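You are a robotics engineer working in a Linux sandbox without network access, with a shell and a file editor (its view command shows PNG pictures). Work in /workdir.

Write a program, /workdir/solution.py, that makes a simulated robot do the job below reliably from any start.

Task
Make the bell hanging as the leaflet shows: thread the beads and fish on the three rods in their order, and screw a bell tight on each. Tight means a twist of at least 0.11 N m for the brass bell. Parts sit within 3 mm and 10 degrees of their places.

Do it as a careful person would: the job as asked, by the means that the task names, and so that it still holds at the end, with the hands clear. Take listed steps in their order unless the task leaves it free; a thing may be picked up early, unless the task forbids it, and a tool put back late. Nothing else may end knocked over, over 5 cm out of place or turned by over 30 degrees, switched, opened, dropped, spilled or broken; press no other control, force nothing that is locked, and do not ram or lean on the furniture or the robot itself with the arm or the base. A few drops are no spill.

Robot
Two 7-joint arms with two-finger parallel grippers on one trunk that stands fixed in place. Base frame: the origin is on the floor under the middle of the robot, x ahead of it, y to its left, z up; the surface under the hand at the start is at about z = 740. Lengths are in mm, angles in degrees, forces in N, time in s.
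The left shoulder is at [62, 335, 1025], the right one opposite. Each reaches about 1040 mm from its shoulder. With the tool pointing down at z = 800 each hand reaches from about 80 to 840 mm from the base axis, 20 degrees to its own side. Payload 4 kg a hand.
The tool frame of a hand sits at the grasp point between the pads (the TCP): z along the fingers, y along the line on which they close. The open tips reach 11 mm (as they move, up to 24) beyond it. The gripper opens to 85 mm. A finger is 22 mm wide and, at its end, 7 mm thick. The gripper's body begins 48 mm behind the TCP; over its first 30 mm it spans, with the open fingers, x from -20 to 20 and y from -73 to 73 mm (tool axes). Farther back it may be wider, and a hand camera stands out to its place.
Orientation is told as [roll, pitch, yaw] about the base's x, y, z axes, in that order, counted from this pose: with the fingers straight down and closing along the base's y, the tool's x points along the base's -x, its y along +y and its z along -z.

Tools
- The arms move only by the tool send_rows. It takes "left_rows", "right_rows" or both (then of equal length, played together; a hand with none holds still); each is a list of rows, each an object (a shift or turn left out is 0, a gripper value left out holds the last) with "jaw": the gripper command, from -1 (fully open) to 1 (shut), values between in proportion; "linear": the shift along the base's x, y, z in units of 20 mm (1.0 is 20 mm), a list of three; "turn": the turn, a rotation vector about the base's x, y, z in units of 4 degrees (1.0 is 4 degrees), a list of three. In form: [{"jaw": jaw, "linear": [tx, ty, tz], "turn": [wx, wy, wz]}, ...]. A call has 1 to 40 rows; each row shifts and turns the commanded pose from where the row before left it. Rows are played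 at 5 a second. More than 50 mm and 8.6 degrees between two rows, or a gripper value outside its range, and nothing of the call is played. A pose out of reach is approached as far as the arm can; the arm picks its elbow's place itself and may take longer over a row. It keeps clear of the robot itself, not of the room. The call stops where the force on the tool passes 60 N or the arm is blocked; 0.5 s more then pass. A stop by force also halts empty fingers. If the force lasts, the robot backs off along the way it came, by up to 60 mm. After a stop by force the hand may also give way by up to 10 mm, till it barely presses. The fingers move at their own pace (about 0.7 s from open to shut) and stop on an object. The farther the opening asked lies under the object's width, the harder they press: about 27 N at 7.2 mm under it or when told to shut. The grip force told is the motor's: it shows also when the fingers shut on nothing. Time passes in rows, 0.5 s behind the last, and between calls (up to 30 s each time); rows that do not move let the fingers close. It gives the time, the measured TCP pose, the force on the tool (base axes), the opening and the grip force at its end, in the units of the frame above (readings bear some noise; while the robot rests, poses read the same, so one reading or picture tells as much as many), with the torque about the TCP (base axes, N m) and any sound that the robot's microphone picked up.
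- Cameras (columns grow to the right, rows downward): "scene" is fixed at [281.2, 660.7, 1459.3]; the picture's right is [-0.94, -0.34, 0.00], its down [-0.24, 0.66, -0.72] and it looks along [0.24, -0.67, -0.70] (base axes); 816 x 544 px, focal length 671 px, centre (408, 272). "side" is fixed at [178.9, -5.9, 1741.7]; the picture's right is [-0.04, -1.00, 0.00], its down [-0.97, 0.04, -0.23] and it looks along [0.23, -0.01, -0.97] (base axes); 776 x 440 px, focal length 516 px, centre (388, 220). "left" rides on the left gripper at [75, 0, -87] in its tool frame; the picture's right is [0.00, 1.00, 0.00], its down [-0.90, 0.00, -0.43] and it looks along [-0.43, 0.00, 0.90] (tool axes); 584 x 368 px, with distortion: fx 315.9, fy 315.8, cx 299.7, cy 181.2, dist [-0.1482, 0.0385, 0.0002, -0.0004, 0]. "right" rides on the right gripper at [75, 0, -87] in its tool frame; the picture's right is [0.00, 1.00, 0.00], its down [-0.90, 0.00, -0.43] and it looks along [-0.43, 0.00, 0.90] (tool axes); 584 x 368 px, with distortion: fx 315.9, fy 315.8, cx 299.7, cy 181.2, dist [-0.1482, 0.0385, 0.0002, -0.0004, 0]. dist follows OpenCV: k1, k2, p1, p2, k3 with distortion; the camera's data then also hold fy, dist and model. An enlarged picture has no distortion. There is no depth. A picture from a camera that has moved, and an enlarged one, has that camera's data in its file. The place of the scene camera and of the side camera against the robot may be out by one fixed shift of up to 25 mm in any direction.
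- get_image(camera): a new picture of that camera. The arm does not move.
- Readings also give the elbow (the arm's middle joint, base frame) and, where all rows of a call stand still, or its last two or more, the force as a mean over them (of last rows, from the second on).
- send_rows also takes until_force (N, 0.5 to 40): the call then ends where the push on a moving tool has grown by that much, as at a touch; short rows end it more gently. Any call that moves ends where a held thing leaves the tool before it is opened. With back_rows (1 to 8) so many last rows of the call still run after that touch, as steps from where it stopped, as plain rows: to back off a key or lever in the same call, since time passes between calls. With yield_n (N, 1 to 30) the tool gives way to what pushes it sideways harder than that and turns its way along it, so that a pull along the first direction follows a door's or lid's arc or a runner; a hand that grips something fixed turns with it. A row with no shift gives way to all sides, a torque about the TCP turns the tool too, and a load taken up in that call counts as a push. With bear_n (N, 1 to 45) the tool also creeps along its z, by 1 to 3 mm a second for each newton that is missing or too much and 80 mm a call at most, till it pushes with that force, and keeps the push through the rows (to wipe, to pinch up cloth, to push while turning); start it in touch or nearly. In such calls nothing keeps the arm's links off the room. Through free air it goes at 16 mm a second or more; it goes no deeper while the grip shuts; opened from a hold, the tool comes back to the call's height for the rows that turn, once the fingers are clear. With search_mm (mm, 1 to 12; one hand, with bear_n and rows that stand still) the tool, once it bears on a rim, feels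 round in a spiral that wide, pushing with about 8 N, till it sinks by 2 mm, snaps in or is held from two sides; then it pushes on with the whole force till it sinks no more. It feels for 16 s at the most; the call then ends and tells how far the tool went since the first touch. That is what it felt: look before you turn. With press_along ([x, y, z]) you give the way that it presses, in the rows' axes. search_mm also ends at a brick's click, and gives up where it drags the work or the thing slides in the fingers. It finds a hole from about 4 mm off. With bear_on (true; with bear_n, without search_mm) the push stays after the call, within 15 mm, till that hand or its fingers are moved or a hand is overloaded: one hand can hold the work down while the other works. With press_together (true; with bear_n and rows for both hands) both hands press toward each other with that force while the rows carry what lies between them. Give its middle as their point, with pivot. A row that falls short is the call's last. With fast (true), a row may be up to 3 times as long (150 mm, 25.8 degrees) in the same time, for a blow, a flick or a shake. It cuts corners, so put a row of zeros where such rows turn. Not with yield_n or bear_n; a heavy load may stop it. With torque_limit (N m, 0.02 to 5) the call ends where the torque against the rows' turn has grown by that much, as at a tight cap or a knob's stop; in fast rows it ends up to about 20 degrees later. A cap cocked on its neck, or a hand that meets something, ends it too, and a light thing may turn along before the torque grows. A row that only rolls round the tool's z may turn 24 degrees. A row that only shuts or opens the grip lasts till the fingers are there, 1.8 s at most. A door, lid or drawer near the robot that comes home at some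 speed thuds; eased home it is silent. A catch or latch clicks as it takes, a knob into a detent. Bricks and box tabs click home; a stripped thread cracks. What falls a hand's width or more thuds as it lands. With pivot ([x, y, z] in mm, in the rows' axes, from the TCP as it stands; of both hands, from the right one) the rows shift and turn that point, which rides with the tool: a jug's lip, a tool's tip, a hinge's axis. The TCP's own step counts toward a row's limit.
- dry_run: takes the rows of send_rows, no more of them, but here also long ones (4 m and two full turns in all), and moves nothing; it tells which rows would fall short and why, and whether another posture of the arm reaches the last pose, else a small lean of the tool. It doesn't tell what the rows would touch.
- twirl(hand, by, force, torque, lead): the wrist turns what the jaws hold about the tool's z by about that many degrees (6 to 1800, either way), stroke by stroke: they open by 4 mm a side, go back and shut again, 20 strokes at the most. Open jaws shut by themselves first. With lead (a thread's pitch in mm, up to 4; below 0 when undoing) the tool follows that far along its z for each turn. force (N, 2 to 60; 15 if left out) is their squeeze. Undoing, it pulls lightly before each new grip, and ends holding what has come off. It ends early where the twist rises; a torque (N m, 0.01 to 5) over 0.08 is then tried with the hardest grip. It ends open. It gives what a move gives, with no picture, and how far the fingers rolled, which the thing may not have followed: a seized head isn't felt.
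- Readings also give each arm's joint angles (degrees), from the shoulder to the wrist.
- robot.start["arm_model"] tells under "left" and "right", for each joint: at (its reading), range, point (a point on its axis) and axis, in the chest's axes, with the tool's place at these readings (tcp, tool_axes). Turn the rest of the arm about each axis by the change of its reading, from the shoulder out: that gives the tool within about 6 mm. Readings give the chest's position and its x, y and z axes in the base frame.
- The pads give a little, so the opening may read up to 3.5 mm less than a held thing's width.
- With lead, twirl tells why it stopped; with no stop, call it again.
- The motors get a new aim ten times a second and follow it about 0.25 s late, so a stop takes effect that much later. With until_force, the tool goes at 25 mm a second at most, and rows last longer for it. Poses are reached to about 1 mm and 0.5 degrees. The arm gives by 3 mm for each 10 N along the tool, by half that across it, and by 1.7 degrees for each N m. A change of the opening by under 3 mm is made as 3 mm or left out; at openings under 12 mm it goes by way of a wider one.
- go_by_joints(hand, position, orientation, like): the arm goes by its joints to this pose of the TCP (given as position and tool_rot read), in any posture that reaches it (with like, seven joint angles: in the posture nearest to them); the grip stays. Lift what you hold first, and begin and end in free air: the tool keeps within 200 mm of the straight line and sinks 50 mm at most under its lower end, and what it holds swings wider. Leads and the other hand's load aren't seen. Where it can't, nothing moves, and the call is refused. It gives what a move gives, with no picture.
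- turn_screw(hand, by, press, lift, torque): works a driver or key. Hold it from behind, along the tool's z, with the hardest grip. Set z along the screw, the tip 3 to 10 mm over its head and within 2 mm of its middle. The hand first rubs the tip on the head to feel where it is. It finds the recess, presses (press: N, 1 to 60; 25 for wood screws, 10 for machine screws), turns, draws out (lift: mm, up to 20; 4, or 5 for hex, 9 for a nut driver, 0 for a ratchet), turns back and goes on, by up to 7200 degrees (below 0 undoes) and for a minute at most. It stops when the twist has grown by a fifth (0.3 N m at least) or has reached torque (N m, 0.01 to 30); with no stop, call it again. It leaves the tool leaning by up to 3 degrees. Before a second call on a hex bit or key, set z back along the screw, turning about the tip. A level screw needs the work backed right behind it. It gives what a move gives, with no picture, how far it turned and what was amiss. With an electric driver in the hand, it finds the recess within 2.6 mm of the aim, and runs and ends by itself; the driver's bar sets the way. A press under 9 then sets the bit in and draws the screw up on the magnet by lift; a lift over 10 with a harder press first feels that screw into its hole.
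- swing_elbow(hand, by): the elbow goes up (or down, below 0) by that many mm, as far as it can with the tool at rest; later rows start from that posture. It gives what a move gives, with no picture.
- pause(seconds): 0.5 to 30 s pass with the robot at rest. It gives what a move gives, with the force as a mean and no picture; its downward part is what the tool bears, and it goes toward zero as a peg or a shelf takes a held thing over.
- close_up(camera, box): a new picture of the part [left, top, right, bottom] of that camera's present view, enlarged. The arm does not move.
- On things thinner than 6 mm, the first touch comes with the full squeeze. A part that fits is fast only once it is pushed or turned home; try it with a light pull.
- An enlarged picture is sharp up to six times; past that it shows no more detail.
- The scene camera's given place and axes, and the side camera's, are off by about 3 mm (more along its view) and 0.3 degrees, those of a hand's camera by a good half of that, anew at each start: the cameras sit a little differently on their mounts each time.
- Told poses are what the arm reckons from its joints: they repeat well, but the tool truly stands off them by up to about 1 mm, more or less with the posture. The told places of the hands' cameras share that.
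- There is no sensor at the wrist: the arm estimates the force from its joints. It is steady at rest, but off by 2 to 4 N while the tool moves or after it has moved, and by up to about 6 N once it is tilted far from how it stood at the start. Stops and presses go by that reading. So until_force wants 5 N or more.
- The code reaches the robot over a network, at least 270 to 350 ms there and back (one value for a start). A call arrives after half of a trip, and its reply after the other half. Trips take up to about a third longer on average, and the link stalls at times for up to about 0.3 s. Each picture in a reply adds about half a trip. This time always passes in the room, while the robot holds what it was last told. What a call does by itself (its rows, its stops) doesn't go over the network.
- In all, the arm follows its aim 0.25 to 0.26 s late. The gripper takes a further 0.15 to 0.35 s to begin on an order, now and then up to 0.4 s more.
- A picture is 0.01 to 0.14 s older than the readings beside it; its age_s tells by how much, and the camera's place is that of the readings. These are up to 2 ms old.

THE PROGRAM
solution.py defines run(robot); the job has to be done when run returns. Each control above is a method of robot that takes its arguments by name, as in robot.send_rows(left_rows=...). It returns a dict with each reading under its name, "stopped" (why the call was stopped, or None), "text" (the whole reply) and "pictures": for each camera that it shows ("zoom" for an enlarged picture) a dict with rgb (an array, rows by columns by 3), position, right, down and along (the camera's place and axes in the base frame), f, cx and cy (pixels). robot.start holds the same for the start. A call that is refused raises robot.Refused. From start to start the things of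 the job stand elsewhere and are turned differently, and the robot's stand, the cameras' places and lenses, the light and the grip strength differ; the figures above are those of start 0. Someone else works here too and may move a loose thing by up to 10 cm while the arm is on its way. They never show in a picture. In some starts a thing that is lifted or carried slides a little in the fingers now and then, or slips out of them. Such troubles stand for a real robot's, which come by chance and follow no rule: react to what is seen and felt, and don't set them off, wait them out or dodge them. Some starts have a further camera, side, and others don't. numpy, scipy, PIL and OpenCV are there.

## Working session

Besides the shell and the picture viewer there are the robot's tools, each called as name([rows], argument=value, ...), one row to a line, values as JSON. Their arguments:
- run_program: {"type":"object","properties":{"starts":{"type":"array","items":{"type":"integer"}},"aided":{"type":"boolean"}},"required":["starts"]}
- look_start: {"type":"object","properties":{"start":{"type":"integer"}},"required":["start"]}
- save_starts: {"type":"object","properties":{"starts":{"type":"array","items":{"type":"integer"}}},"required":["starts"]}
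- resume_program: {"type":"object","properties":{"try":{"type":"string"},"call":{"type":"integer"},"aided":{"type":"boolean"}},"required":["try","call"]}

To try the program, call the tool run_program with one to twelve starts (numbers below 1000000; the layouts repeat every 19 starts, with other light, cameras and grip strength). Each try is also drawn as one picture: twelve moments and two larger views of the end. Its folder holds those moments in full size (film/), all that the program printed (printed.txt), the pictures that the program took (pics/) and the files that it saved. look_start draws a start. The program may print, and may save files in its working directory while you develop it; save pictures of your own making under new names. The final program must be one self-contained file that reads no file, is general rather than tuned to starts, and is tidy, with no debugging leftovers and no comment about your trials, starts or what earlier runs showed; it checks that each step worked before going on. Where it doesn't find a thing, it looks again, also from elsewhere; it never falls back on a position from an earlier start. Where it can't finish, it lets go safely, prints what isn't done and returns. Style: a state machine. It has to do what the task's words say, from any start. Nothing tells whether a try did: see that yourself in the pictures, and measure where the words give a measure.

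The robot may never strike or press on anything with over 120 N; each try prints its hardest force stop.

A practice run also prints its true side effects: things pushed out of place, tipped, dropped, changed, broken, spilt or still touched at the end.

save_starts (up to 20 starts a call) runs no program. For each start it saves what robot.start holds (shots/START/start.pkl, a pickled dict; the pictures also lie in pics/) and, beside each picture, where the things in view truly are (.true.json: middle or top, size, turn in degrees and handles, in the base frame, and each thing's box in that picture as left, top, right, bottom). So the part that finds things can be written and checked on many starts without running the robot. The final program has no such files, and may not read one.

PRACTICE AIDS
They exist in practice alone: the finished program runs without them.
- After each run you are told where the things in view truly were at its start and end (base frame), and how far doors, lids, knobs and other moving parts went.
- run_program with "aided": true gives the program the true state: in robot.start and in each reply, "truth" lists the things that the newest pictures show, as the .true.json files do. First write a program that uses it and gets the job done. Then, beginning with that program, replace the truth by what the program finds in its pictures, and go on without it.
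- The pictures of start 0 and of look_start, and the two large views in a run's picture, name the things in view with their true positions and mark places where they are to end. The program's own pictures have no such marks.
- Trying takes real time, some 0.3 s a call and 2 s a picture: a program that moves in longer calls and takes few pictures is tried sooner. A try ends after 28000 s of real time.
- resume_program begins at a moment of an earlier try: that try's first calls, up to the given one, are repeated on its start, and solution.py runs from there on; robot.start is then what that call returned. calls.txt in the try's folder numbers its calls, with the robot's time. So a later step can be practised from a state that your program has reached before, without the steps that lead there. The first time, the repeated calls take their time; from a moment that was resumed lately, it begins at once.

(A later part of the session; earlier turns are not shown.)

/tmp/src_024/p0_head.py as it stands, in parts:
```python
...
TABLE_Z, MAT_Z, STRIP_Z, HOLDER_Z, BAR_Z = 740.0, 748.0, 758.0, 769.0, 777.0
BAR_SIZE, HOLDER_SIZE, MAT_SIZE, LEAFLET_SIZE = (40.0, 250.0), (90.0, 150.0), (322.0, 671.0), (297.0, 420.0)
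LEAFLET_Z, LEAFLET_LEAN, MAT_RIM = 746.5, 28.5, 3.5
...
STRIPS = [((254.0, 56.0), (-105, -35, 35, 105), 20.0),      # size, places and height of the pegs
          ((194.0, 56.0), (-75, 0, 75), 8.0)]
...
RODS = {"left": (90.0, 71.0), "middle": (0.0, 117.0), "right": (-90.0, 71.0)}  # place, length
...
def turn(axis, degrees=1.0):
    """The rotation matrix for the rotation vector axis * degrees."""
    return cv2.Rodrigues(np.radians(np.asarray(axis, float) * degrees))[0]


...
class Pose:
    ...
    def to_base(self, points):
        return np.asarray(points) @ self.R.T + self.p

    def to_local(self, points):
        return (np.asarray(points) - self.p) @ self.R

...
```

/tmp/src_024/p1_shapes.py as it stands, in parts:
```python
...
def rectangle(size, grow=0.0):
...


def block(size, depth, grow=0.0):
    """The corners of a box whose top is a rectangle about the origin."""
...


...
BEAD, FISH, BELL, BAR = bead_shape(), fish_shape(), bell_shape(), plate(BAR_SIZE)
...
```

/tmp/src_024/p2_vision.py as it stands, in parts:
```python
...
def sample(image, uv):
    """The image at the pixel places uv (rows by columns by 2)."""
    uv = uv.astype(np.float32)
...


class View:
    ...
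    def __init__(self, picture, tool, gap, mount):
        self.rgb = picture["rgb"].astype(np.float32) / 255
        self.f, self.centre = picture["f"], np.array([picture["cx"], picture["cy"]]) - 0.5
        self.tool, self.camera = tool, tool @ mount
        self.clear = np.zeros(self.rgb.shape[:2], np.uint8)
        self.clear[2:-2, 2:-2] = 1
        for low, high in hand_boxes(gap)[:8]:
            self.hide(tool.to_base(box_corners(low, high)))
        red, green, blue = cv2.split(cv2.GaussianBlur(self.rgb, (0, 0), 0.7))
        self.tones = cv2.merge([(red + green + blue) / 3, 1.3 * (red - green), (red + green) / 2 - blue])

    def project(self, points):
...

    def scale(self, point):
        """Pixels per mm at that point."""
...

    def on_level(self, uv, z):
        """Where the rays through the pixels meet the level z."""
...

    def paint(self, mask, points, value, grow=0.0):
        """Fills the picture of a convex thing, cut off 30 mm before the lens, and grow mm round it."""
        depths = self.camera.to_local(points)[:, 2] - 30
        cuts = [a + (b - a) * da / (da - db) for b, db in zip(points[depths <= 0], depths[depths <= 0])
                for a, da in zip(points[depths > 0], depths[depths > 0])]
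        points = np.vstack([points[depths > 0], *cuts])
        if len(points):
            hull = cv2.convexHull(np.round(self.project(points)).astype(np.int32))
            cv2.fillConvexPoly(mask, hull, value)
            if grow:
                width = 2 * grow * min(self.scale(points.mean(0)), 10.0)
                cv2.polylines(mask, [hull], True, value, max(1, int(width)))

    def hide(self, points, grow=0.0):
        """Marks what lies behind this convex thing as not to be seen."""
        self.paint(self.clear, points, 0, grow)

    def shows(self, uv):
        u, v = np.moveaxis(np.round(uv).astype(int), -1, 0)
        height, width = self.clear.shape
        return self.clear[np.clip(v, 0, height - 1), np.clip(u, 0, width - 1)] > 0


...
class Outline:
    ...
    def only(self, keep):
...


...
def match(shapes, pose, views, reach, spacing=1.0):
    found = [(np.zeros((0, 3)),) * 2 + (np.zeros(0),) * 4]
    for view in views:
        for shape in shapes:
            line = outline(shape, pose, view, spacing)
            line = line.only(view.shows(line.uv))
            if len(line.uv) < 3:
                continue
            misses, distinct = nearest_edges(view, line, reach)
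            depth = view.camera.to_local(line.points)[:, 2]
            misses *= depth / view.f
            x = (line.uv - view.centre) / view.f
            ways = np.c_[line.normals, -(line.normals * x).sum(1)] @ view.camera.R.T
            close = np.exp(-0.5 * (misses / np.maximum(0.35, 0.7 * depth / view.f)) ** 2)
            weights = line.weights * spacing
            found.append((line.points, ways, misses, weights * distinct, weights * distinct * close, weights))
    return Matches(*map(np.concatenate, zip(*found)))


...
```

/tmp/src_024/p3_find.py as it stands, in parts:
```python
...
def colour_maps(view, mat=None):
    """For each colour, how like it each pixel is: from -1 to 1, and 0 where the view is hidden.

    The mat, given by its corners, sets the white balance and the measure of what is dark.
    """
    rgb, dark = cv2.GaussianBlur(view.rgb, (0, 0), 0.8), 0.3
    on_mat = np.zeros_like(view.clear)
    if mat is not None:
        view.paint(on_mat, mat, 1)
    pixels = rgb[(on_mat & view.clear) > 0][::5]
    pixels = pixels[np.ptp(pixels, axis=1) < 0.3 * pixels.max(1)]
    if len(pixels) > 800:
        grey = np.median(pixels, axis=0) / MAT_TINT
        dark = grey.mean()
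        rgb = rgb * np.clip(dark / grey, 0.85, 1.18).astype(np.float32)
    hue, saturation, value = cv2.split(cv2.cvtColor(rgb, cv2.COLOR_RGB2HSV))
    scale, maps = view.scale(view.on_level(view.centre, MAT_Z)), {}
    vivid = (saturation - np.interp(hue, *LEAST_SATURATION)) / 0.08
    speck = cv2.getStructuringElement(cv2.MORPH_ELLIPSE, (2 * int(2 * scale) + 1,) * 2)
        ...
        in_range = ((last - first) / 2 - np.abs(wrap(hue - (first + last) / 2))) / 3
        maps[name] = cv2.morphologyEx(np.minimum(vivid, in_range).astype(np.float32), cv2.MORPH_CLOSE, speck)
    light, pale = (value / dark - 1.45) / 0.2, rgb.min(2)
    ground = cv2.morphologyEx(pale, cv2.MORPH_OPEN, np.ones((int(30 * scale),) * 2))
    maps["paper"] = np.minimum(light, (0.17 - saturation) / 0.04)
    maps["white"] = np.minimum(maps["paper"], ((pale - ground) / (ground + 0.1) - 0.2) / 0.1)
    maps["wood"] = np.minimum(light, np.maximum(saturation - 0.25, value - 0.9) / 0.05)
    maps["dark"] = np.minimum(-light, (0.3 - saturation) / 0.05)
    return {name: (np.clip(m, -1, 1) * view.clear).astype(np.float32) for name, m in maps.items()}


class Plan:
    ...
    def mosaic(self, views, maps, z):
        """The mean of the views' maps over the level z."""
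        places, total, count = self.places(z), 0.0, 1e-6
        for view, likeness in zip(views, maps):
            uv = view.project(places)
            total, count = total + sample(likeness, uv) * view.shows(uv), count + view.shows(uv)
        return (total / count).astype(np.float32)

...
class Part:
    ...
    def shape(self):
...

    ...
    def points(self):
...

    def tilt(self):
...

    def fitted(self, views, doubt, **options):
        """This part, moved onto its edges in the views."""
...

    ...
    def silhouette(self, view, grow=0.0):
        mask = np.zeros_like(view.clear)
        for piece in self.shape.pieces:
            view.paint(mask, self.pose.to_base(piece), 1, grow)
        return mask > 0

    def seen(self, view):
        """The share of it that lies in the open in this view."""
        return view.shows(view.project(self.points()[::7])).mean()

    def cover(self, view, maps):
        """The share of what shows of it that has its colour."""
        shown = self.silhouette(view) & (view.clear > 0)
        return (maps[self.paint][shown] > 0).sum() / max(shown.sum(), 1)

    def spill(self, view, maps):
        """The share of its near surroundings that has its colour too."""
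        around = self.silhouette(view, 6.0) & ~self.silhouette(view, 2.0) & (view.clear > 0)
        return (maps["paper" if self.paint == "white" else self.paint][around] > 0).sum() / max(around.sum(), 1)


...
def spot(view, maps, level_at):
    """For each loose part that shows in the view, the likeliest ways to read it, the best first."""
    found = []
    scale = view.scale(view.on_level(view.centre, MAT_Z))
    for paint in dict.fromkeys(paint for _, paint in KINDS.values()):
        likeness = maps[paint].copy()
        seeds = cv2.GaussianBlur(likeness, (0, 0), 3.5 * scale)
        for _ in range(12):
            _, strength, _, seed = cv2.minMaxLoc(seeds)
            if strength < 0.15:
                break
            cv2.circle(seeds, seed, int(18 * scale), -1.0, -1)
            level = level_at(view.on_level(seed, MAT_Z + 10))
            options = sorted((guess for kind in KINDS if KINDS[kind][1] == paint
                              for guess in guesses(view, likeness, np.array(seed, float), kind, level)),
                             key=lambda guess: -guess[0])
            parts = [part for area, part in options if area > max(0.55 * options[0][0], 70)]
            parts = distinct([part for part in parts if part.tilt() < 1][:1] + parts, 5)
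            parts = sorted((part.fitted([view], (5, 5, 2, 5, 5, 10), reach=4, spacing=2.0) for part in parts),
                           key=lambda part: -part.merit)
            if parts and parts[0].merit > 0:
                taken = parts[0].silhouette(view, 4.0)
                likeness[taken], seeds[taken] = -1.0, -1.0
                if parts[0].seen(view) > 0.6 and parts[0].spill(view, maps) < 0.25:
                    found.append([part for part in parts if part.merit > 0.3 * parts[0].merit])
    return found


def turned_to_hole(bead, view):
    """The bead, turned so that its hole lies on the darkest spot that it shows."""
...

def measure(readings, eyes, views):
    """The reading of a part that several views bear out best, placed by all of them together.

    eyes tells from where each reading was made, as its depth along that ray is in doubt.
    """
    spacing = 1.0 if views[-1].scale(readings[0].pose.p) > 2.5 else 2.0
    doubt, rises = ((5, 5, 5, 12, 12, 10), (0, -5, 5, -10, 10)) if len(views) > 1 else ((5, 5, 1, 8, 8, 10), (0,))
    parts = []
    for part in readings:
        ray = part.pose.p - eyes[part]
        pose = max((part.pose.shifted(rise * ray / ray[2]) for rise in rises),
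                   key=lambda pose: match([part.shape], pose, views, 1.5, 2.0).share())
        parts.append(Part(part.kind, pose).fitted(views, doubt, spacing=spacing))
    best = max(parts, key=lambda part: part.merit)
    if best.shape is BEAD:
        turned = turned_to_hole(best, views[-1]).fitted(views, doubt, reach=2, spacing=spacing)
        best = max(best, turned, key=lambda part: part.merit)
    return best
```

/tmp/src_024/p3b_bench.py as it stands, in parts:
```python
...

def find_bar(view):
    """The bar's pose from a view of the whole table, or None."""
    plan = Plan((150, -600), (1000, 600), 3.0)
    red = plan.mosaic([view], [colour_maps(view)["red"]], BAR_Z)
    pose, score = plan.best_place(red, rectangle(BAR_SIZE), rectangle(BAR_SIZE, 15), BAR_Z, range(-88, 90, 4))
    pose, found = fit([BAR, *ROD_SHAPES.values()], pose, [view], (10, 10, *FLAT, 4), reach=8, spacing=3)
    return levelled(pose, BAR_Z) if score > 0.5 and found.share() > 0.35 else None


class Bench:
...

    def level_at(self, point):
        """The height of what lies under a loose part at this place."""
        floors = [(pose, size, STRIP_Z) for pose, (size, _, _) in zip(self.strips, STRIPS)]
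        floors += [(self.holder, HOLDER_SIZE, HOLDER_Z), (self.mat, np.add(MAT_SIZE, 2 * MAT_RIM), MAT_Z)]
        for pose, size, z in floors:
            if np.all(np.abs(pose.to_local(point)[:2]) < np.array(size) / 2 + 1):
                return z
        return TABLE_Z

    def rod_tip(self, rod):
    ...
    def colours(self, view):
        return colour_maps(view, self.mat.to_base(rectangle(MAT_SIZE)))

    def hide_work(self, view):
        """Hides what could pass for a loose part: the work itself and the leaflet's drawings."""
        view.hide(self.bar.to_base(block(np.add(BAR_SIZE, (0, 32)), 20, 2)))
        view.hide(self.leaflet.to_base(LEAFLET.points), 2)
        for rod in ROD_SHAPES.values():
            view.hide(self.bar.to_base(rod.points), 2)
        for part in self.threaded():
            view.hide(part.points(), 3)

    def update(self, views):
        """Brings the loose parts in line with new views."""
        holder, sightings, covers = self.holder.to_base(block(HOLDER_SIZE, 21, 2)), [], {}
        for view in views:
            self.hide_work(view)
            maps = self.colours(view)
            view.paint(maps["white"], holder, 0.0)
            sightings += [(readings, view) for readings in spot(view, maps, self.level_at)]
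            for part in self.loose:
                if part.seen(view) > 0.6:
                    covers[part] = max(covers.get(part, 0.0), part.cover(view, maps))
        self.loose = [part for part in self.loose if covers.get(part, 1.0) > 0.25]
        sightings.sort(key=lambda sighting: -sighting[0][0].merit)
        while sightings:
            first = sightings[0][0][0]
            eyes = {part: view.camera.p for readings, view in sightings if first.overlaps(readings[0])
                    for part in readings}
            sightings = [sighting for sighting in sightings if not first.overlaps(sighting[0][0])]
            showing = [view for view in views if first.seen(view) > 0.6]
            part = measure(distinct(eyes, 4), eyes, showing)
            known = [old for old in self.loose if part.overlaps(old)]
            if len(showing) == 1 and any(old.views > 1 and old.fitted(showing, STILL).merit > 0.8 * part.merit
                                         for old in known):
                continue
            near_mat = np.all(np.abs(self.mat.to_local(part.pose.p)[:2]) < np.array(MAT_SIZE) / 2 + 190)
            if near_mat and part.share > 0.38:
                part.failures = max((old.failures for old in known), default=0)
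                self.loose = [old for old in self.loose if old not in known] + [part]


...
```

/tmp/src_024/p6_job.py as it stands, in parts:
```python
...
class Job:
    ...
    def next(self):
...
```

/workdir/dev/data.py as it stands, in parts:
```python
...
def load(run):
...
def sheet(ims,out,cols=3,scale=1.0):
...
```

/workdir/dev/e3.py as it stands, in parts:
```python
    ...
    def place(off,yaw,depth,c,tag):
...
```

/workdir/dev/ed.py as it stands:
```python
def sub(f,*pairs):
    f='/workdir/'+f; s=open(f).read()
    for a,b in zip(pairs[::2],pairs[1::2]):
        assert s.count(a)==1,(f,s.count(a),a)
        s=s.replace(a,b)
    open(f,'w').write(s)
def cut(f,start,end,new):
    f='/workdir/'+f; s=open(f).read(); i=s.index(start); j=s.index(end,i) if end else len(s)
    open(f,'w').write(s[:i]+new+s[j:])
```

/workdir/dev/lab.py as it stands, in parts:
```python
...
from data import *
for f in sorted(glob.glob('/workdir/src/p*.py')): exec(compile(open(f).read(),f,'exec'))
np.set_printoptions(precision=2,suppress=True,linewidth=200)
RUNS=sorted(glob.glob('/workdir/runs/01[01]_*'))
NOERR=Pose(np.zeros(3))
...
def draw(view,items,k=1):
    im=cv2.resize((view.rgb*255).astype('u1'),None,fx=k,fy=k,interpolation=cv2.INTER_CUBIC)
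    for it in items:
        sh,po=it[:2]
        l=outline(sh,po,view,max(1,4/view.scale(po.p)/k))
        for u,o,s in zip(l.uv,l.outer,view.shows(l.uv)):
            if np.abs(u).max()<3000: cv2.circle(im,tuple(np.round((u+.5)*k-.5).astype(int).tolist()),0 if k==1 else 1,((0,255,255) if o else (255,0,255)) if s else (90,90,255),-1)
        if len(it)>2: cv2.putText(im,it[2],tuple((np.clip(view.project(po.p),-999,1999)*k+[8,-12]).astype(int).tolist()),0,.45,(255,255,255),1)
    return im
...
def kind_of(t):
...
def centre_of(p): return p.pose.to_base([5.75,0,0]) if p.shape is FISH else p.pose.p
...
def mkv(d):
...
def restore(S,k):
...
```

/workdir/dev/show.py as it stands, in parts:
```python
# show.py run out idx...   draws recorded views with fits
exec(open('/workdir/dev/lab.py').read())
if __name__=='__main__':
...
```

View /workdir/view/a.png

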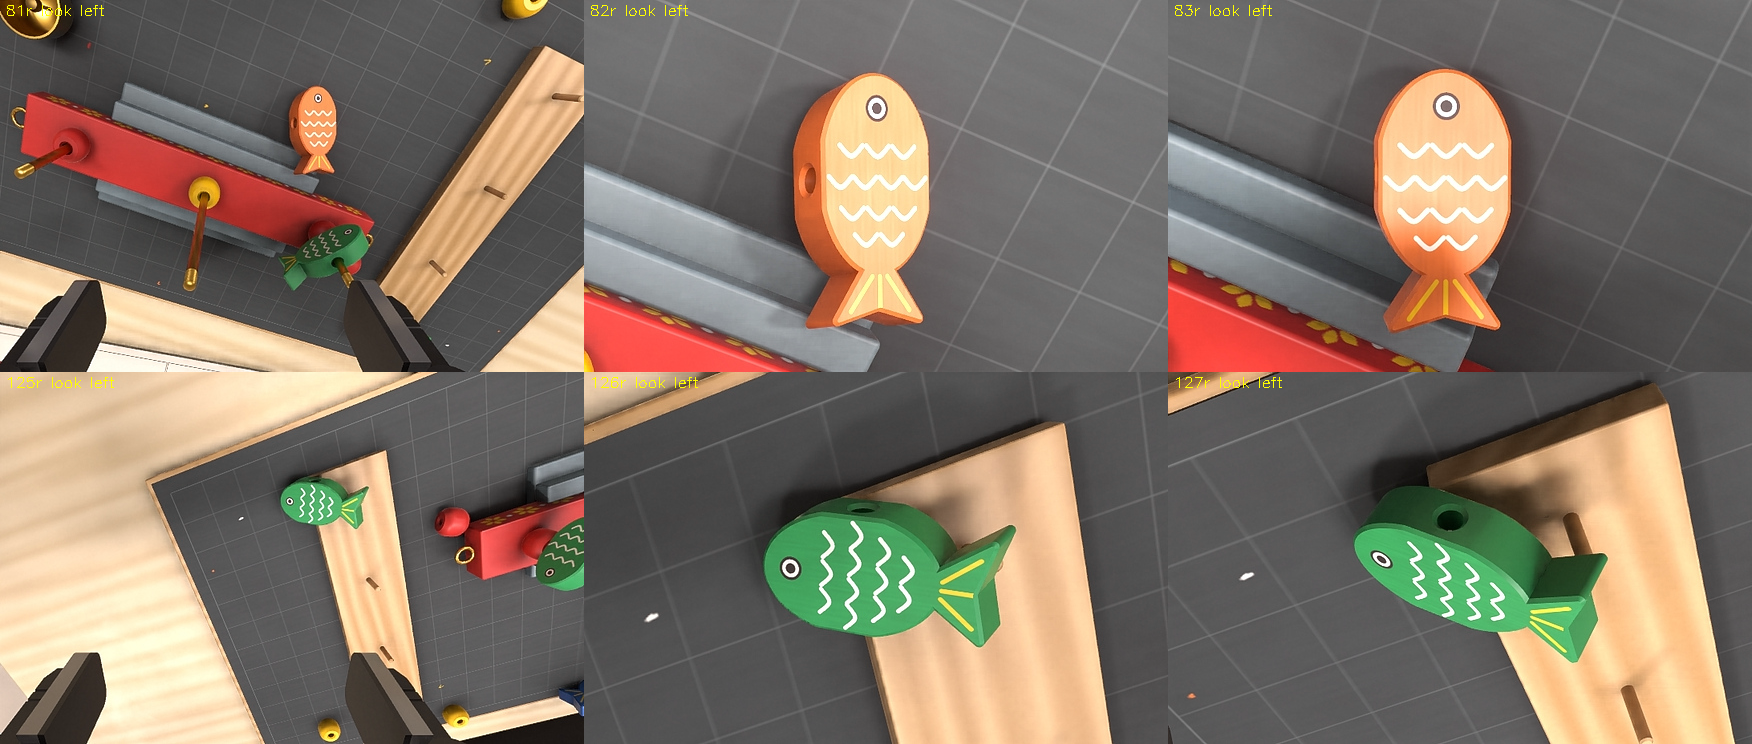

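View /workdir/view/b.png

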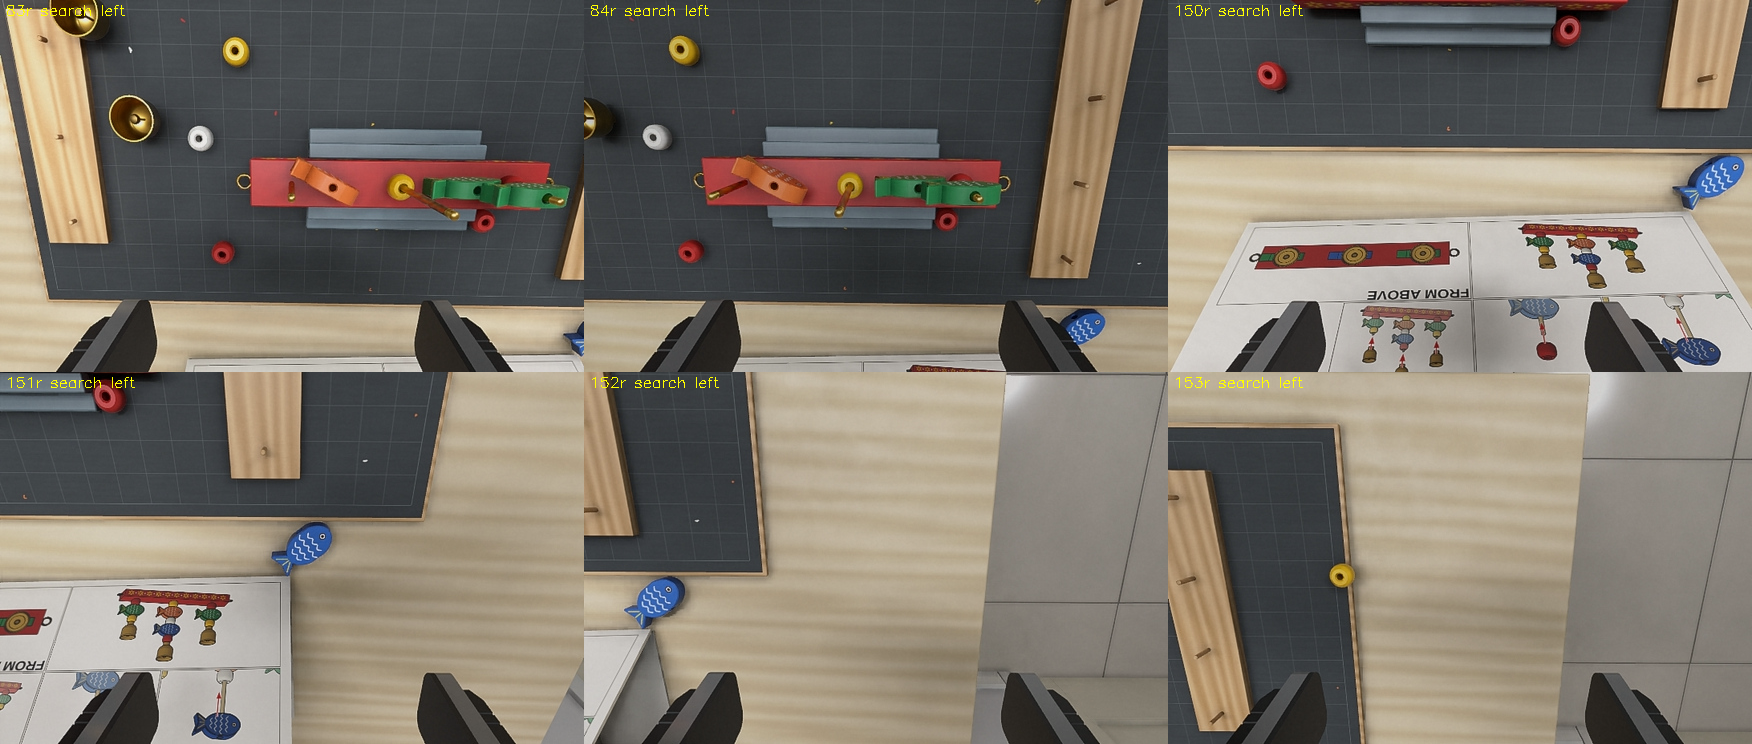

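```bash
cd /workdir; cat > /tmp/e1.py <<'E'
exec(open('/workdir/dev/ed.py').read())
sub('src/p2_vision.py',
'''        self.clear = np.zeros(self.rgb.shape[:2], np.uint8)
        self.clear[2:-2, 2:-2] = 1
''','''        self.veil = np.full(self.rgb.shape[:2], np.inf)      # the height under which things are hidden
        self.veil[2:-2, 2:-2] = 0
''',
'''    def paint(self, mask, points, value, grow=0.0):
        """Fills the picture of a convex thing, cut off 30 mm before the lens, and grow mm round it."""
        depths''','''    def mask(self, points, grow=0.0):
        """The picture of a convex thing, cut off 30 mm before the lens, and grow mm round it."""
        mask = np.zeros(self.veil.shape, np.uint8)
        depths''',
'''            cv2.fillConvexPoly(mask, hull, value)''','''            cv2.fillConvexPoly(mask, hull, 1)''',
'''                cv2.polylines(mask, [hull], True, value, max(1, int(width)))
''','''                cv2.polylines(mask, [hull], True, 1, max(1, int(width)))
        return mask > 0
''',
'''    def hide(self, points, grow=0.0):
        """Marks what lies behind this convex thing as not to be seen."""
        self.paint(self.clear, points, 0, grow)

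    def shows(self, uv):
        u, v = np.moveaxis(np.round(uv).astype(int), -1, 0)
        height, width = self.clear.shape
        return self.clear[np.clip(v, 0, height - 1), np.clip(u, 0, width - 1)] > 0
''','''    def hide(self, points, grow=0.0, under=np.inf):
        """Marks what lies behind this convex thing, and under that height, as not to be seen."""
        np.maximum(self.veil, under, out=self.veil, where=self.mask(points, grow))

    def shows(self, points):
        u, v = np.moveaxis(np.round(self.project(points)).astype(int), -1, 0)
        height, width = self.veil.shape
        return points[..., 2] > self.veil[np.clip(v, 0, height - 1), np.clip(u, 0, width - 1)]
''',
'line.only(view.shows(line.uv))','line.only(view.shows(line.points))')
sub('src/p3_find.py',
'''    on_mat = np.zeros_like(view.clear)
    if mat is not None:
        view.paint(on_mat, mat, 1)
    pixels = rgb[(on_mat & view.clear) > 0][::5]
''','''    on_mat = (view.veil < MAT_Z) & (mat is not None and view.mask(mat))
    pixels = rgb[on_mat][::5]
''',
'''    return {name: (np.clip(m, -1, 1) * view.clear).astype(np.float32) for name, m in maps.items()}''',
'''    maps["washed orange"] = np.minimum.reduce([(cv2.GaussianBlur(view.rgb[..., 0], (0, 0), 0.8) - 0.93) / 0.04,
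                                               (saturation - 0.17) / 0.05, (24 - np.abs(hue - 35)) / 3])
    return {name: (np.clip(m, -1, 1) * (view.veil <= BAR_Z)).astype(np.float32) for name, m in maps.items()}''',
'''            uv = view.project(places)
            total, count = total + sample(likeness, uv) * view.shows(uv), count + view.shows(uv)
''','''            shown = view.shows(places)
            total, count = total + sample(likeness, view.project(places)) * shown, count + shown
''',
'''        mask = np.zeros_like(view.clear)
        for piece in self.shape.pieces:
            view.paint(mask, self.pose.to_base(piece), 1, grow)
        return mask > 0
''','''        """Its picture and grow mm round it, as far as that is not hidden."""
        masks = [view.mask(self.pose.to_base(piece), grow) for piece in self.shape.pieces]
        return np.any(masks, axis=0) & (view.veil < self.pose.p[2])
''',
'view.shows(view.project(self.points()[::7])).mean()','view.shows(self.points()[::7]).mean()',
'shown = self.silhouette(view) & (view.clear > 0)','shown = self.silhouette(view)',
' & ~self.silhouette(view, 2.0) & (view.clear > 0)',' & ~self.silhouette(view, 2.0)',
'level = level_at(view.on_level(seed, MAT_Z + 10))','level = level_at(view, seed)')
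sub('src/p3b_bench.py',
'''    def level_at(self, point):
        """The height of what lies under a loose part at this place."""
        floors = [(pose, size, STRIP_Z) for pose, (size, _, _) in zip(self.strips, STRIPS)]
        floors += [(self.holder, HOLDER_SIZE, HOLDER_Z), (self.mat, np.add(MAT_SIZE, 2 * MAT_RIM), MAT_Z)]
        for pose, size, z in floors:
            if np.all(np.abs(pose.to_local(point)[:2]) < np.array(size) / 2 + 1):
                return z
        return TABLE_Z
''','''    def level_at(self, view, uv):
        """The height of what lies under a loose part that shows at this pixel."""
        floors = [(self.bar, BAR_SIZE), (self.holder, HOLDER_SIZE),
                  *((pose, size) for pose, (size, _, _) in zip(self.strips, STRIPS)),
                  (self.mat, np.add(MAT_SIZE, 2 * MAT_RIM))]
        return next((pose.p[2] for pose, size in floors if over(pose, size, view.on_level(uv, pose.p[2] + 10))),
                    TABLE_Z)
''',
'''def find_bar(view):''','''def over(pose, size, point, margin=1.0):
    """Whether the point lies over the rectangle of that size, or within the margin beside it."""
    return bool(np.all(np.abs(pose.to_local(point)[:2]) < np.array(size) / 2 + margin))


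def find_bar(view):''',
'''        return colour_maps(view, self.mat.to_base(rectangle(MAT_SIZE)))
''','''        """The view's colour maps. Over the bare mat, what is orange to the eye but washed out counts too."""
        maps = colour_maps(view, self.mat.to_base(rectangle(MAT_SIZE)))
        wooden = ~view.mask(self.mat.to_base(rectangle(MAT_SIZE, -4)))
        for pose, (size, _, height) in zip(self.strips, STRIPS):
            wooden |= view.mask(pose.to_base(block(size, STRIP_Z - MAT_Z)), 4)
        np.maximum(maps["orange"], maps["washed orange"], out=maps["orange"], where=~wooden)
        return maps
''',
'''        view.hide(self.bar.to_base(block(np.add(BAR_SIZE, (0, 32)), 20, 2)))
''','''        view.hide(self.bar.to_base(block(np.add(BAR_SIZE, (0, 32)), 20, 2)), under=BAR_Z)
''',
'''            view.paint(maps["white"], holder, 0.0)
''','''            maps["white"][view.mask(holder)] = 0
            maps["red"][view.veil > 0] = 0
''',
'''            near_mat = np.all(np.abs(self.mat.to_local(part.pose.p)[:2]) < np.array(MAT_SIZE) / 2 + 190)
            if near_mat and part.share > 0.38:''','''            on_rod = any(np.linalg.norm((part.pose.p - self.rod_tip(rod))[:2]) < 8 for rod in RODS)
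            if part.share > 0.38 and over(self.mat, MAT_SIZE, part.pose.p, 190) and not on_rod:''')
sub('dev/lab.py','view.shows(l.uv)','view.shows(l.points)')
E
python /tmp/e1.py; grep -n "\.clear\|\.paint(" src/* dev/wrap.py
cat > /tmp/t41.py <<'E'
# replays update() of recorded states; usage: t41.py srcdir glob [fishonly]
import sys
src=sys.argv[1]
exec(open('/workdir/dev/lab.py').read().replace("/workdir/src/p*.py",src+"/p*.py"))
def tp(t):
    return np.array(t['centre'])
def run_one(r,only):
    S=pickle.load(open(r+'/snaps.pkl','rb')); L=load(r); k=int(r.split('start')[-1]); res=[]
    nsearch={}
    for a,b in zip(S,S[1:]):
        if not a['todo'] or a['state'] not in('search','look'): continue
        step=14-len(a['todo'])
        if only=='fish' and ('fish' not in a['todo'][0][0]): continue
        if a['state']=='search':
            nsearch[step]=nsearch.get(step,0)+1
            if nsearch[step]>2: continue
        bench,_=restore(a,k); ds=L[a['view']:b['view']]
        if not ds: continue
        t0=time.time()
        groups=[ds] if a['state']=='look' or len(ds)<=2 else [[d] for d in ds]
        for g in groups: bench.update([mkv(d) for d in g])
        T={}
        for d in ds:
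            for t in d['truth'] or []:
                if t['name'].split()[-1] in('bead','fish','bell'): T[t['name'],*np.round(np.array(t['centre'])/3)]=t
        T=list(T.values()); want=a['todo'][0][0]
        line=[]
        for t in T:
            c=tp(t); kind=kind_of(t)
            if kind!=want: continue
            if any(np.linalg.norm((c-bench.rod_tip(rod))[:2])<8 for rod in RODS): continue
            if not any(np.all(np.abs(mkv(d).project(c)/[584,368]-.5)<.42) for d in ds[-1:] if a['state']=='look') and a['state']=='look': continue
            P=[p for p in bench.loose if p.kind==kind]
            p=min(P,key=lambda p:np.linalg.norm(centre_of(p)-c),default=None)
            if p is None or np.linalg.norm(centre_of(p)-c)>40: line.append(f"MISS{c} t{t['tilt']}")
            else:
                e=np.linalg.norm(centre_of(p)-c); tl=min(abs(p.tilt()-t['tilt']),abs(180-p.tilt()-t['tilt']))
                line.append(f"{'BAD ' if e>2.5 or tl>8 else ''}e{e:.1f}/{tl:.0f} z{c[2]:.0f} t{t['tilt']} sh{p.share:.2f}")
        ghosts=[(p.kind,p.pose.p.round(),round(p.share,2)) for p in bench.loose if any(p.seen(mkv(d))>.6 for d in ds) and not any(kind_of(t)==p.kind and np.linalg.norm(tp(t)-centre_of(p))<25 for t in T)]
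        print(r[-9:],step,a['state'],f"v{a['view']}-{b['view']}",' | '.join(line),'GHOST' if ghosts else '',ghosts or '',f"{time.time()-t0:.1f}s",flush=True)
for r in sorted(glob.glob('/workdir/runs/'+sys.argv[2])): run_one(r,sys.argv[3] if len(sys.argv)>3 else '')
E
(python /tmp/t41.py /workdir/src '024_start10*' fish > /tmp/o1.txt 2>&1 &) ; python /tmp/t41.py /workdir/src '024_start9*' fish > /tmp/o2.txt 2>&1; sleep 20; cat /tmp/o1.txt /tmp/o2.txt | cut -c1-220
```

```text
src/p3b_bench.py:232:        margin = next((m for m in self.FINGER_MARGINS if self.clearance(fingers, m) >= 2), 0)
src/p3b_bench.py:233:        return margin if margin and self.clearance(body, 3) >= 3 else 0
src/p3b_bench.py:237:        return tool.shifted(max(0.0, 8 - self.clearance(tool.to_base(points), 5)) * Z)
src/p4_arm.py:182:                need = np.array([pose.p[2] + 15 - terrain.clearance(pose.to_base(points), terrain.TRAVEL_MARGIN)
src/p6_job.py:478:        self.visits.clear()
_start100 3 look v57-60 e1.7/0 z762 t0 sh0.81   1.1s
_start100 3 search v63-65 e1.4/1 z762 t0 sh0.72 | BAD e13.0/4 z770 t80 sh0.40   1.3s
_start100 3 look v65-68 e1.8/1 z762 t0 sh0.83   2.3s
_start100 4 look v72-75 e0.8/1 z760 t20 sh0.81   1.1s
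_start100 4 search v78-80 BAD e5.8/13 z765 t71 sh0.61   1.7s
_start100 4 search v80-81 BAD e9.7/10 z765 t71 sh0.74   0.9s
_start100 4 look v81-84 BAD e3.1/8 z765 t71 sh0.54   1.4s
_start100 4 look v85-88 e0.5/2 z765 t71 sh0.75   1.4s
_start100 4 look v89-92 e1.1/4 z765 t71 sh0.74   1.4s
_start100 4 look v93-96 BAD e4.5/15 z765 t71 sh0.48   1.5s
_start100 4 look v120-123 BAD e7.5/18 z765 t71 sh0.47   1.5s
_start100 5 look v125-128 BAD e15.9/5 z770 t80 sh0.46   1.5s
_start100 5 look v129-132 BAD e7.6/74 z770 t80 sh0.40   1.0s
_start100 5 look v133-136 BAD e7.6/74 z770 t80 sh0.40   0.9s
_start100 5 look v137-140 BAD e7.6/74 z770 t80 sh0.40   1.0s
_start100 5 look v141-144 BAD e7.6/74 z770 t80 sh0.40   0.9s
_start100 5 look v145-148 BAD e7.6/74 z770 t80 sh0.40   1.1s
_start100 5 look v149-152 BAD e7.6/74 z770 t80 sh0.40   0.8s
_start100 9 look v190-193 e1.4/0 z762 t0 sh0.77   1.1s
_start100 9 search v196-198 e1.1/3 z762 t180 sh0.67   1.7s
_start100 9 search v198-200 e1.9/2 z762 t180 sh0.81   1.3s
_start100 9 look v206-209 BAD e2.6/0 z762 t180 sh0.77   1.6s
_start101 3 look v62-65 BAD e3.2/1 z762 t0 sh0.74   1.5s
_start101 3 search v68-70 e2.1/1 z762 t0 sh0.77 | e2.5/3 z791 t0 sh0.66   1.7s
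_start101 3 look v70-73 e2.3/0 z762 t0 sh0.77   0.9s
_start101 4 look v77-80 e1.6/0 z762 t0 sh0.75   1.1s
_start101 4 search v83-85 e1.5/0 z791 t0 sh0.62   2.3s
_start101 4 search v85-93 BAD e2.6/1 z791 t0 sh0.72   5.4s
_start101 5 search v148-161 BAD e1.5/10 z791 t0 sh0.63 GHOST [('white bead', array([ 171., -345.,  751.]), np.float64(0.47))] 7.3s
_start101 5 search v161-169 e1.8/1 z791 t0 sh0.82   5.8s
_start101 9 look v294-297 e1.0/2 z747 t90 sh0.69   0.9s
_start101 9 look v299-302 e1.6/1 z755 t90 sh0.65 GHOST [('red bead', array([479., 176., 777.]), np.float64(0.55))] 1.7s
_start101 9 look v304-307 e1.6/0 z762 t180 sh0.76   1.2s
_start101 9 search v310-312 BAD e2.9/3 z755 t90 sh0.71   1.7s
_start101 9 look v312-315 e1.3/1 z755 t90 sh0.67   1.6s
_start101 9 look v317-320 e1.6/0 z762 t0 sh0.79   1.5s
_start102 3 look v60-63 e1.7/0 z762 t0 sh0.80   1.3s
_start102 3 search v66-68 e2.0/1 z791 t0 sh0.83 | e2.2/0 z762 t0 sh0.69   1.2s
_start102 3 look v68-71 e1.6/0 z762 t0 sh0.86   1.2s
_start102 4 look v75-78 e2.3/0 z762 t0 sh0.86   1.5s
_start102 4 search v81-83 e1.8/3 z755 t90 sh0.75   1.7s
_start102 4 look v83-86 e1.2/0 z755 t90 sh0.77   1.4s
_start102 4 look v88-91 e2.0/0 z762 t180 sh0.79   1.8s
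_start102 5 search v95-108 MISS[458. 133. 791.] t0 | MISS[450. 195. 808.] t0   7.2s
_start102 5 search v108-116 e1.2/1 z791 t0 sh0.81 | MISS[450. 195. 808.] t0   5.0s
_start102 9 look v264-267  GHOST [('blue fish', array([401., 347., 764.]), np.float64(0.83))] 1.1s
_start102 9 search v270-272  GHOST [('bell', array([ 394., -168.,  779.]), np.float64(0.83)), ('blue fish', array([458.,  53., 785.]), np.float64(0.66)), ('green fish', array([461., 146., 792.]), np.float64(0.76)), ('red
_start102 9 search v272-280  GHOST [('bell', array([242., -66., 762.]), np.float64(0.57)), ('bell', array([ 394., -168.,  779.]), np.float64(0.83)), ('red bead', array([502., 229., 758.]), np.float64(0.73)), ('blue fish'
4_start97 3 look v72-75 e0.9/0 z762 t0 sh0.82   2.7s
4_start97 3 search v78-80 e2.3/3 z791 t0 sh0.75 | e1.5/1 z762 t0 sh0.74   1.8s
4_start97 3 look v80-83 e1.3/0 z762 t0 sh0.79   2.0s
4_start97 4 look v87-90 e2.3/0 z762 t0 sh0.82   1.0s
4_start97 4 search v93-95 e1.3/1 z762 t180 sh0.76   1.8s
4_start97 4 look v95-98 e2.2/1 z762 t180 sh0.83   1.6s
4_start97 4 look v100-103 e1.9/0 z762 t180 sh0.80   2.3s
4_start97 5 search v107-120 MISS[446. 107. 791.] t0   7.7s
4_start97 5 search v120-128 MISS[446. 107. 791.] t0   5.0s
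4_start97 9 look v259-262 e1.6/0 z762 t0 sh0.78   1.3s
4_start97 9 search v265-267 e1.0/3 z755 t90 sh0.73   1.4s
4_start97 9 look v267-270 e0.8/0 z755 t90 sh0.72   1.4s
4_start97 9 look v272-275 e1.0/0 z762 t180 sh0.79   1.3s
4_start98 3 look v57-60 e2.2/0 z762 t0 sh0.77   1.1s
4_start98 3 search v63-65 e2.3/1 z762 t0 sh0.80 | BAD e3.1/5 z791 t0 sh0.62   2.1s
4_start98 3 look v65-68 e1.6/0 z762 t0 sh0.79   1.0s
4_start98 4 look v72-75 BAD e2.8/1 z747 t90 sh0.63   1.5s
4_start98 4 look v77-80 e0.8/0 z762 t0 sh0.84   2.0s
4_start98 4 search v83-85 e0.9/2 z791 t0 sh0.63   2.3s
4_start98 4 search v85-93 e2.0/1 z791 t0 sh0.73   5.8s
4_start98 5 search v135-148 BAD e3.7/1 z791 t0 sh0.75   6.9s
4_start98 5 search v148-156 e1.2/1 z791 t0 sh0.73   5.2s
4_start98 9 look v247-250 e2.1/1 z772 t0 sh0.78   0.9s
4_start98 9 search v253-255 MISS[450.  42. 822.] t49 GHOST [('blue fish', array([456.,  49., 784.]), np.float64(0.42))] 1.8s
4_start98 9 search v255-260 MISS[450.  42. 822.] t49 GHOST [('blue fish', array([479.,  44., 784.]), np.float64(0.59))] 4.5s
4_start99 3 look v64-67 e0.9/1 z762 t0 sh0.72   2.0s
4_start99 3 search v70-72 e0.9/2 z747 t90 sh0.56 | e2.0/1 z762 t180 sh0.75   1.4s
4_start99 3 look v72-75 e0.6/1 z747 t90 sh0.78   1.5s
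4_start99 3 look v77-80 e1.8/0 z762 t0 sh0.67   2.4s
4_start99 4 look v84-87 e0.7/0 z769 t19 sh0.76   1.8s
4_start99 4 search v90-92 e0.8/4 z755 t90 sh0.77   1.9s
4_start99 4 look v92-95 e0.6/2 z755 t90 sh0.76 GHOST [('yellow bead', array([419., -35., 759.]), np.float64(0.38))] 2.3s
4_start99 4 look v97-100 e1.2/0 z762 t0 sh0.83   1.4s
4_start99 5 look v104-107 BAD e3.3/0 z762 t180 sh0.76   1.7s
4_start99 5 search v110-112 e2.2/0 z755 t90 sh0.61   2.5s
4_start99 5 look v112-115 e0.8/1 z755 t90 sh0.65   1.7s
4_start99 5 look v117-120 e1.4/0 z762 t180 sh0.71   1.5s
4_start99 9 look v165-168 e1.0/0 z762 t0 sh0.73   1.4s
4_start99 9 search v171-173 e2.3/2 z755 t90 sh0.61   1.5s
4_start99 9 look v173-176 e0.9/0 z755 t90 sh0.67   1.0s
4_start99 9 look v178-181 e0.2/0 z762 t180 sh0.79   1.3s
```

```bash
cd /workdir; cat > /tmp/e2.py <<'E'
exec(open('/workdir/dev/ed.py').read())
cut('src/p3_find.py','def measure(readings, eyes, views):',None,'''def measure(readings, eyes, views):
    """The reading of a part that several views bear out best, placed by all of them together.

    eyes tells from where each reading was made, as its depth along that ray is in doubt.
    """
    def best_start(part, rises, lean):
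        ray = part.pose.p - eyes[part]
        starts = [Pose(part.pose.p + rise * ray / ray[2], lean @ part.pose.R) for rise in rises]
        share, pose = max(((match([part.shape], pose, views, 1.5, 2.0).share(), pose) for pose in starts),
                          key=lambda start: start[0])
        return Part(part.kind, pose, share)

    spacing = 1.0 if views[-1].scale(readings[0].pose.p) > 2.5 else 2.0
    doubt, rises = ((5, 5, 5, 12, 12, 10), (0, -5, 5, -10, 10)) if len(views) > 1 else ((5, 5, 1, 8, 8, 10), (0,))
    best = max((best_start(part, rises, np.eye(3)).fitted(views, doubt, spacing=spacing) for part in readings),
               key=lambda part: part.merit)
    if best.shape is BEAD:
        turned = turned_to_hole(best, views[-1]).fitted(views, doubt, reach=2, spacing=spacing)
        best = max(best, turned, key=lambda part: part.merit)
    elif best.share < 0.62 and len(views) > 1:      # it may lean on something
        starts = sorted((best_start(part, range(-20, 46, 5), turn(axis, 22))
                         for part in readings for axis in (0 * X, X, -X, Y, -Y)), key=lambda part: -part.share)
        best = max(best, *(part.fitted(views, (5, 5, 6, 20, 20, 12), reach=4, spacing=spacing) for part in starts[:6]),
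                   key=lambda part: part.merit)
    return best
''')
E
python /tmp/e2.py; (python /tmp/t41.py /workdir/src '024_start100' fish > /tmp/o1.txt 2>&1 &) ; python /tmp/t41.py /workdir/src '024_start98' fish > /tmp/o2.txt 2>&1; sleep 20; cat /tmp/o1.txt /tmp/o2.txt | cut -c1-220
```

```text
_start100 3 look v57-60 e1.7/0 z762 t0 sh0.81   1.3s
_start100 3 search v63-65 e1.4/1 z762 t0 sh0.72 | BAD e18.6/5 z770 t80 sh0.44   2.6s
_start100 3 look v65-68 e1.8/1 z762 t0 sh0.83   1.9s
_start100 4 look v72-75 e0.8/1 z760 t20 sh0.81   1.1s
_start100 4 search v78-80 BAD e5.8/13 z765 t71 sh0.61   2.6s
_start100 4 search v80-81 BAD e9.7/10 z765 t71 sh0.74   0.9s
_start100 4 look v81-84 e0.3/1 z765 t71 sh0.75   2.2s
_start100 4 look v85-88 e0.5/2 z765 t71 sh0.75   1.4s
_start100 4 look v89-92 e1.1/4 z765 t71 sh0.74   1.4s
_start100 4 look v93-96 e0.9/4 z765 t71 sh0.75   1.8s
_start100 4 look v120-123 e1.3/1 z765 t71 sh0.73   1.9s
_start100 5 look v125-128 BAD e11.6/2 z770 t80 sh0.50   2.9s
_start100 5 look v129-132 BAD e7.6/74 z770 t80 sh0.40   2.5s
_start100 5 look v133-136 BAD e7.6/74 z770 t80 sh0.40   2.1s
_start100 5 look v137-140 e0.7/1 z770 t80 sh0.79   2.1s
_start100 5 look v141-144 BAD e7.6/74 z770 t80 sh0.40   1.7s
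_start100 5 look v145-148 BAD e7.6/74 z770 t80 sh0.40   2.7s
_start100 5 look v149-152 BAD e7.6/74 z770 t80 sh0.40   2.3s
_start100 9 look v190-193 e1.4/0 z762 t0 sh0.77   1.4s
_start100 9 search v196-198 e1.1/3 z762 t180 sh0.67   2.9s
_start100 9 search v198-200 e1.9/2 z762 t180 sh0.81   1.9s
_start100 9 look v206-209 BAD e2.6/0 z762 t180 sh0.77   2.6s
4_start98 3 look v57-60 e2.2/0 z762 t0 sh0.77   1.5s
4_start98 3 search v63-65 e2.3/1 z762 t0 sh0.80 | BAD e3.1/5 z791 t0 sh0.62   2.1s
4_start98 3 look v65-68 e1.6/0 z762 t0 sh0.79   1.8s
4_start98 4 look v72-75 BAD e2.8/1 z747 t90 sh0.63   2.2s
4_start98 4 look v77-80 e0.8/0 z762 t0 sh0.84   2.5s
4_start98 4 search v83-85 e0.9/2 z791 t0 sh0.63   3.0s
4_start98 4 search v85-93 e2.0/1 z791 t0 sh0.73   7.4s
4_start98 5 search v135-148 BAD e3.7/1 z791 t0 sh0.75   7.0s
4_start98 5 search v148-156 e1.2/1 z791 t0 sh0.73   5.6s
4_start98 9 look v247-250 e2.1/1 z772 t0 sh0.78   1.4s
4_start98 9 search v253-255 MISS[450.  42. 822.] t49 GHOST [('blue fish', array([456.,  49., 784.]), np.float64(0.42))] 2.7s
4_start98 9 search v255-260 MISS[450.  42. 822.] t49 GHOST [('blue fish', array([479.,  44., 784.]), np.float64(0.59))] 7.9s
```

```bash
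cd /workdir; cat > /tmp/t42.py <<'E'
exec(open('/workdir/dev/lab.py').read())
r=sys.argv[1]; v0=int(sys.argv[2]); kind=sys.argv[3]
S=pickle.load(open(r+'/snaps.pkl','rb')); L=load(r); k=int(r.split('start')[-1])
a,b=[(a,b) for a,b in zip(S,S[1:]) if a['view']==v0 and b['view']>v0][0]
bench,_=restore(a,k); views=[mkv(d) for d in L[a['view']:b['view']]]
print('known',[(p.kind,p.pose.p,round(p.tilt()),p.share,p.views) for p in bench.loose if p.kind==kind])
_sp=spot; ims=[]
def spot(view,maps,level_at):
    f=_sp(view,maps,level_at)
    for rd in f:
        if rd[0].kind==kind: print(' view',[(p.pose.p.round(),round(p.tilt()),round(p.share,2),round(p.merit)) for p in rd])
    ims.append(draw(view,[(rd[0].shape,rd[0].pose) for rd in f if rd[0].kind==kind]))
    return f
_m=measure
def measure(rd,eyes,views):
    p=_m(rd,eyes,views)
    if p.kind==kind: print('measure',len(views),[(q.pose.p.round(),round(q.tilt())) for q in rd],'->',p.pose.p,round(p.tilt()),p.share)
    return p
bench.update(views)
ims+=[draw(v,[(p.shape,p.pose) for p in bench.loose if p.kind==kind]) for v in views]
sheet(ims,'view/a.png',cols=len(views))
E
python /tmp/t42.py runs/024_start100 129 'green fish'; python /tmp/t42.py runs/024_start100 125 'green fish'
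```

```text
known [('green fish', array([525.14, 287.88, 763.69]), 6, np.float64(0.4042358543056187), 3)]
 view [(array([525., 286., 766.]), 92, np.float64(0.37), 30), (array([525., 285., 767.]), 84, np.float64(0.31), 13), (array([531., 290., 772.]), 7, np.float64(0.3), 13)]
 view [(array([525., 286., 766.]), 91, np.float64(0.31), 14)]
 view [(array([531., 292., 756.]), 87, np.float64(0.29), 10), (array([528., 287., 762.]), 10, np.float64(0.29), 9)]
measure 3 [(array([525., 286., 766.]), 92), (array([525., 285., 767.]), 84), (array([531., 290., 772.]), 7), (array([528., 287., 762.]), 10)] -> [525.45 286.35 766.2 ] 97 0.31693002984436996
known [('green fish', array([525.78, 287.41, 765.16]), 93, np.float64(0.7813574728747926), 1)]
 view [(array([523., 287., 754.]), 86, np.float64(0.55), 66), (array([520., 276., 755.]), 95, np.float64(0.35), 24), (array([520., 277., 763.]), 2, np.float64(0.34), 20)]
 view [(array([527., 289., 765.]), 92, np.float64(0.49), 54)]
 view [(array([532., 286., 772.]), 2, np.float64(0.52), 62), (array([520., 278., 772.]), 4, np.float64(0.35), 27)]
measure 3 [(array([523., 287., 754.]), 86), (array([520., 276., 755.]), 95), (array([520., 277., 763.]), 2), (array([532., 286., 772.]), 2)] -> [523.38 287.98 758.11] 78 0.4981584714173443
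```

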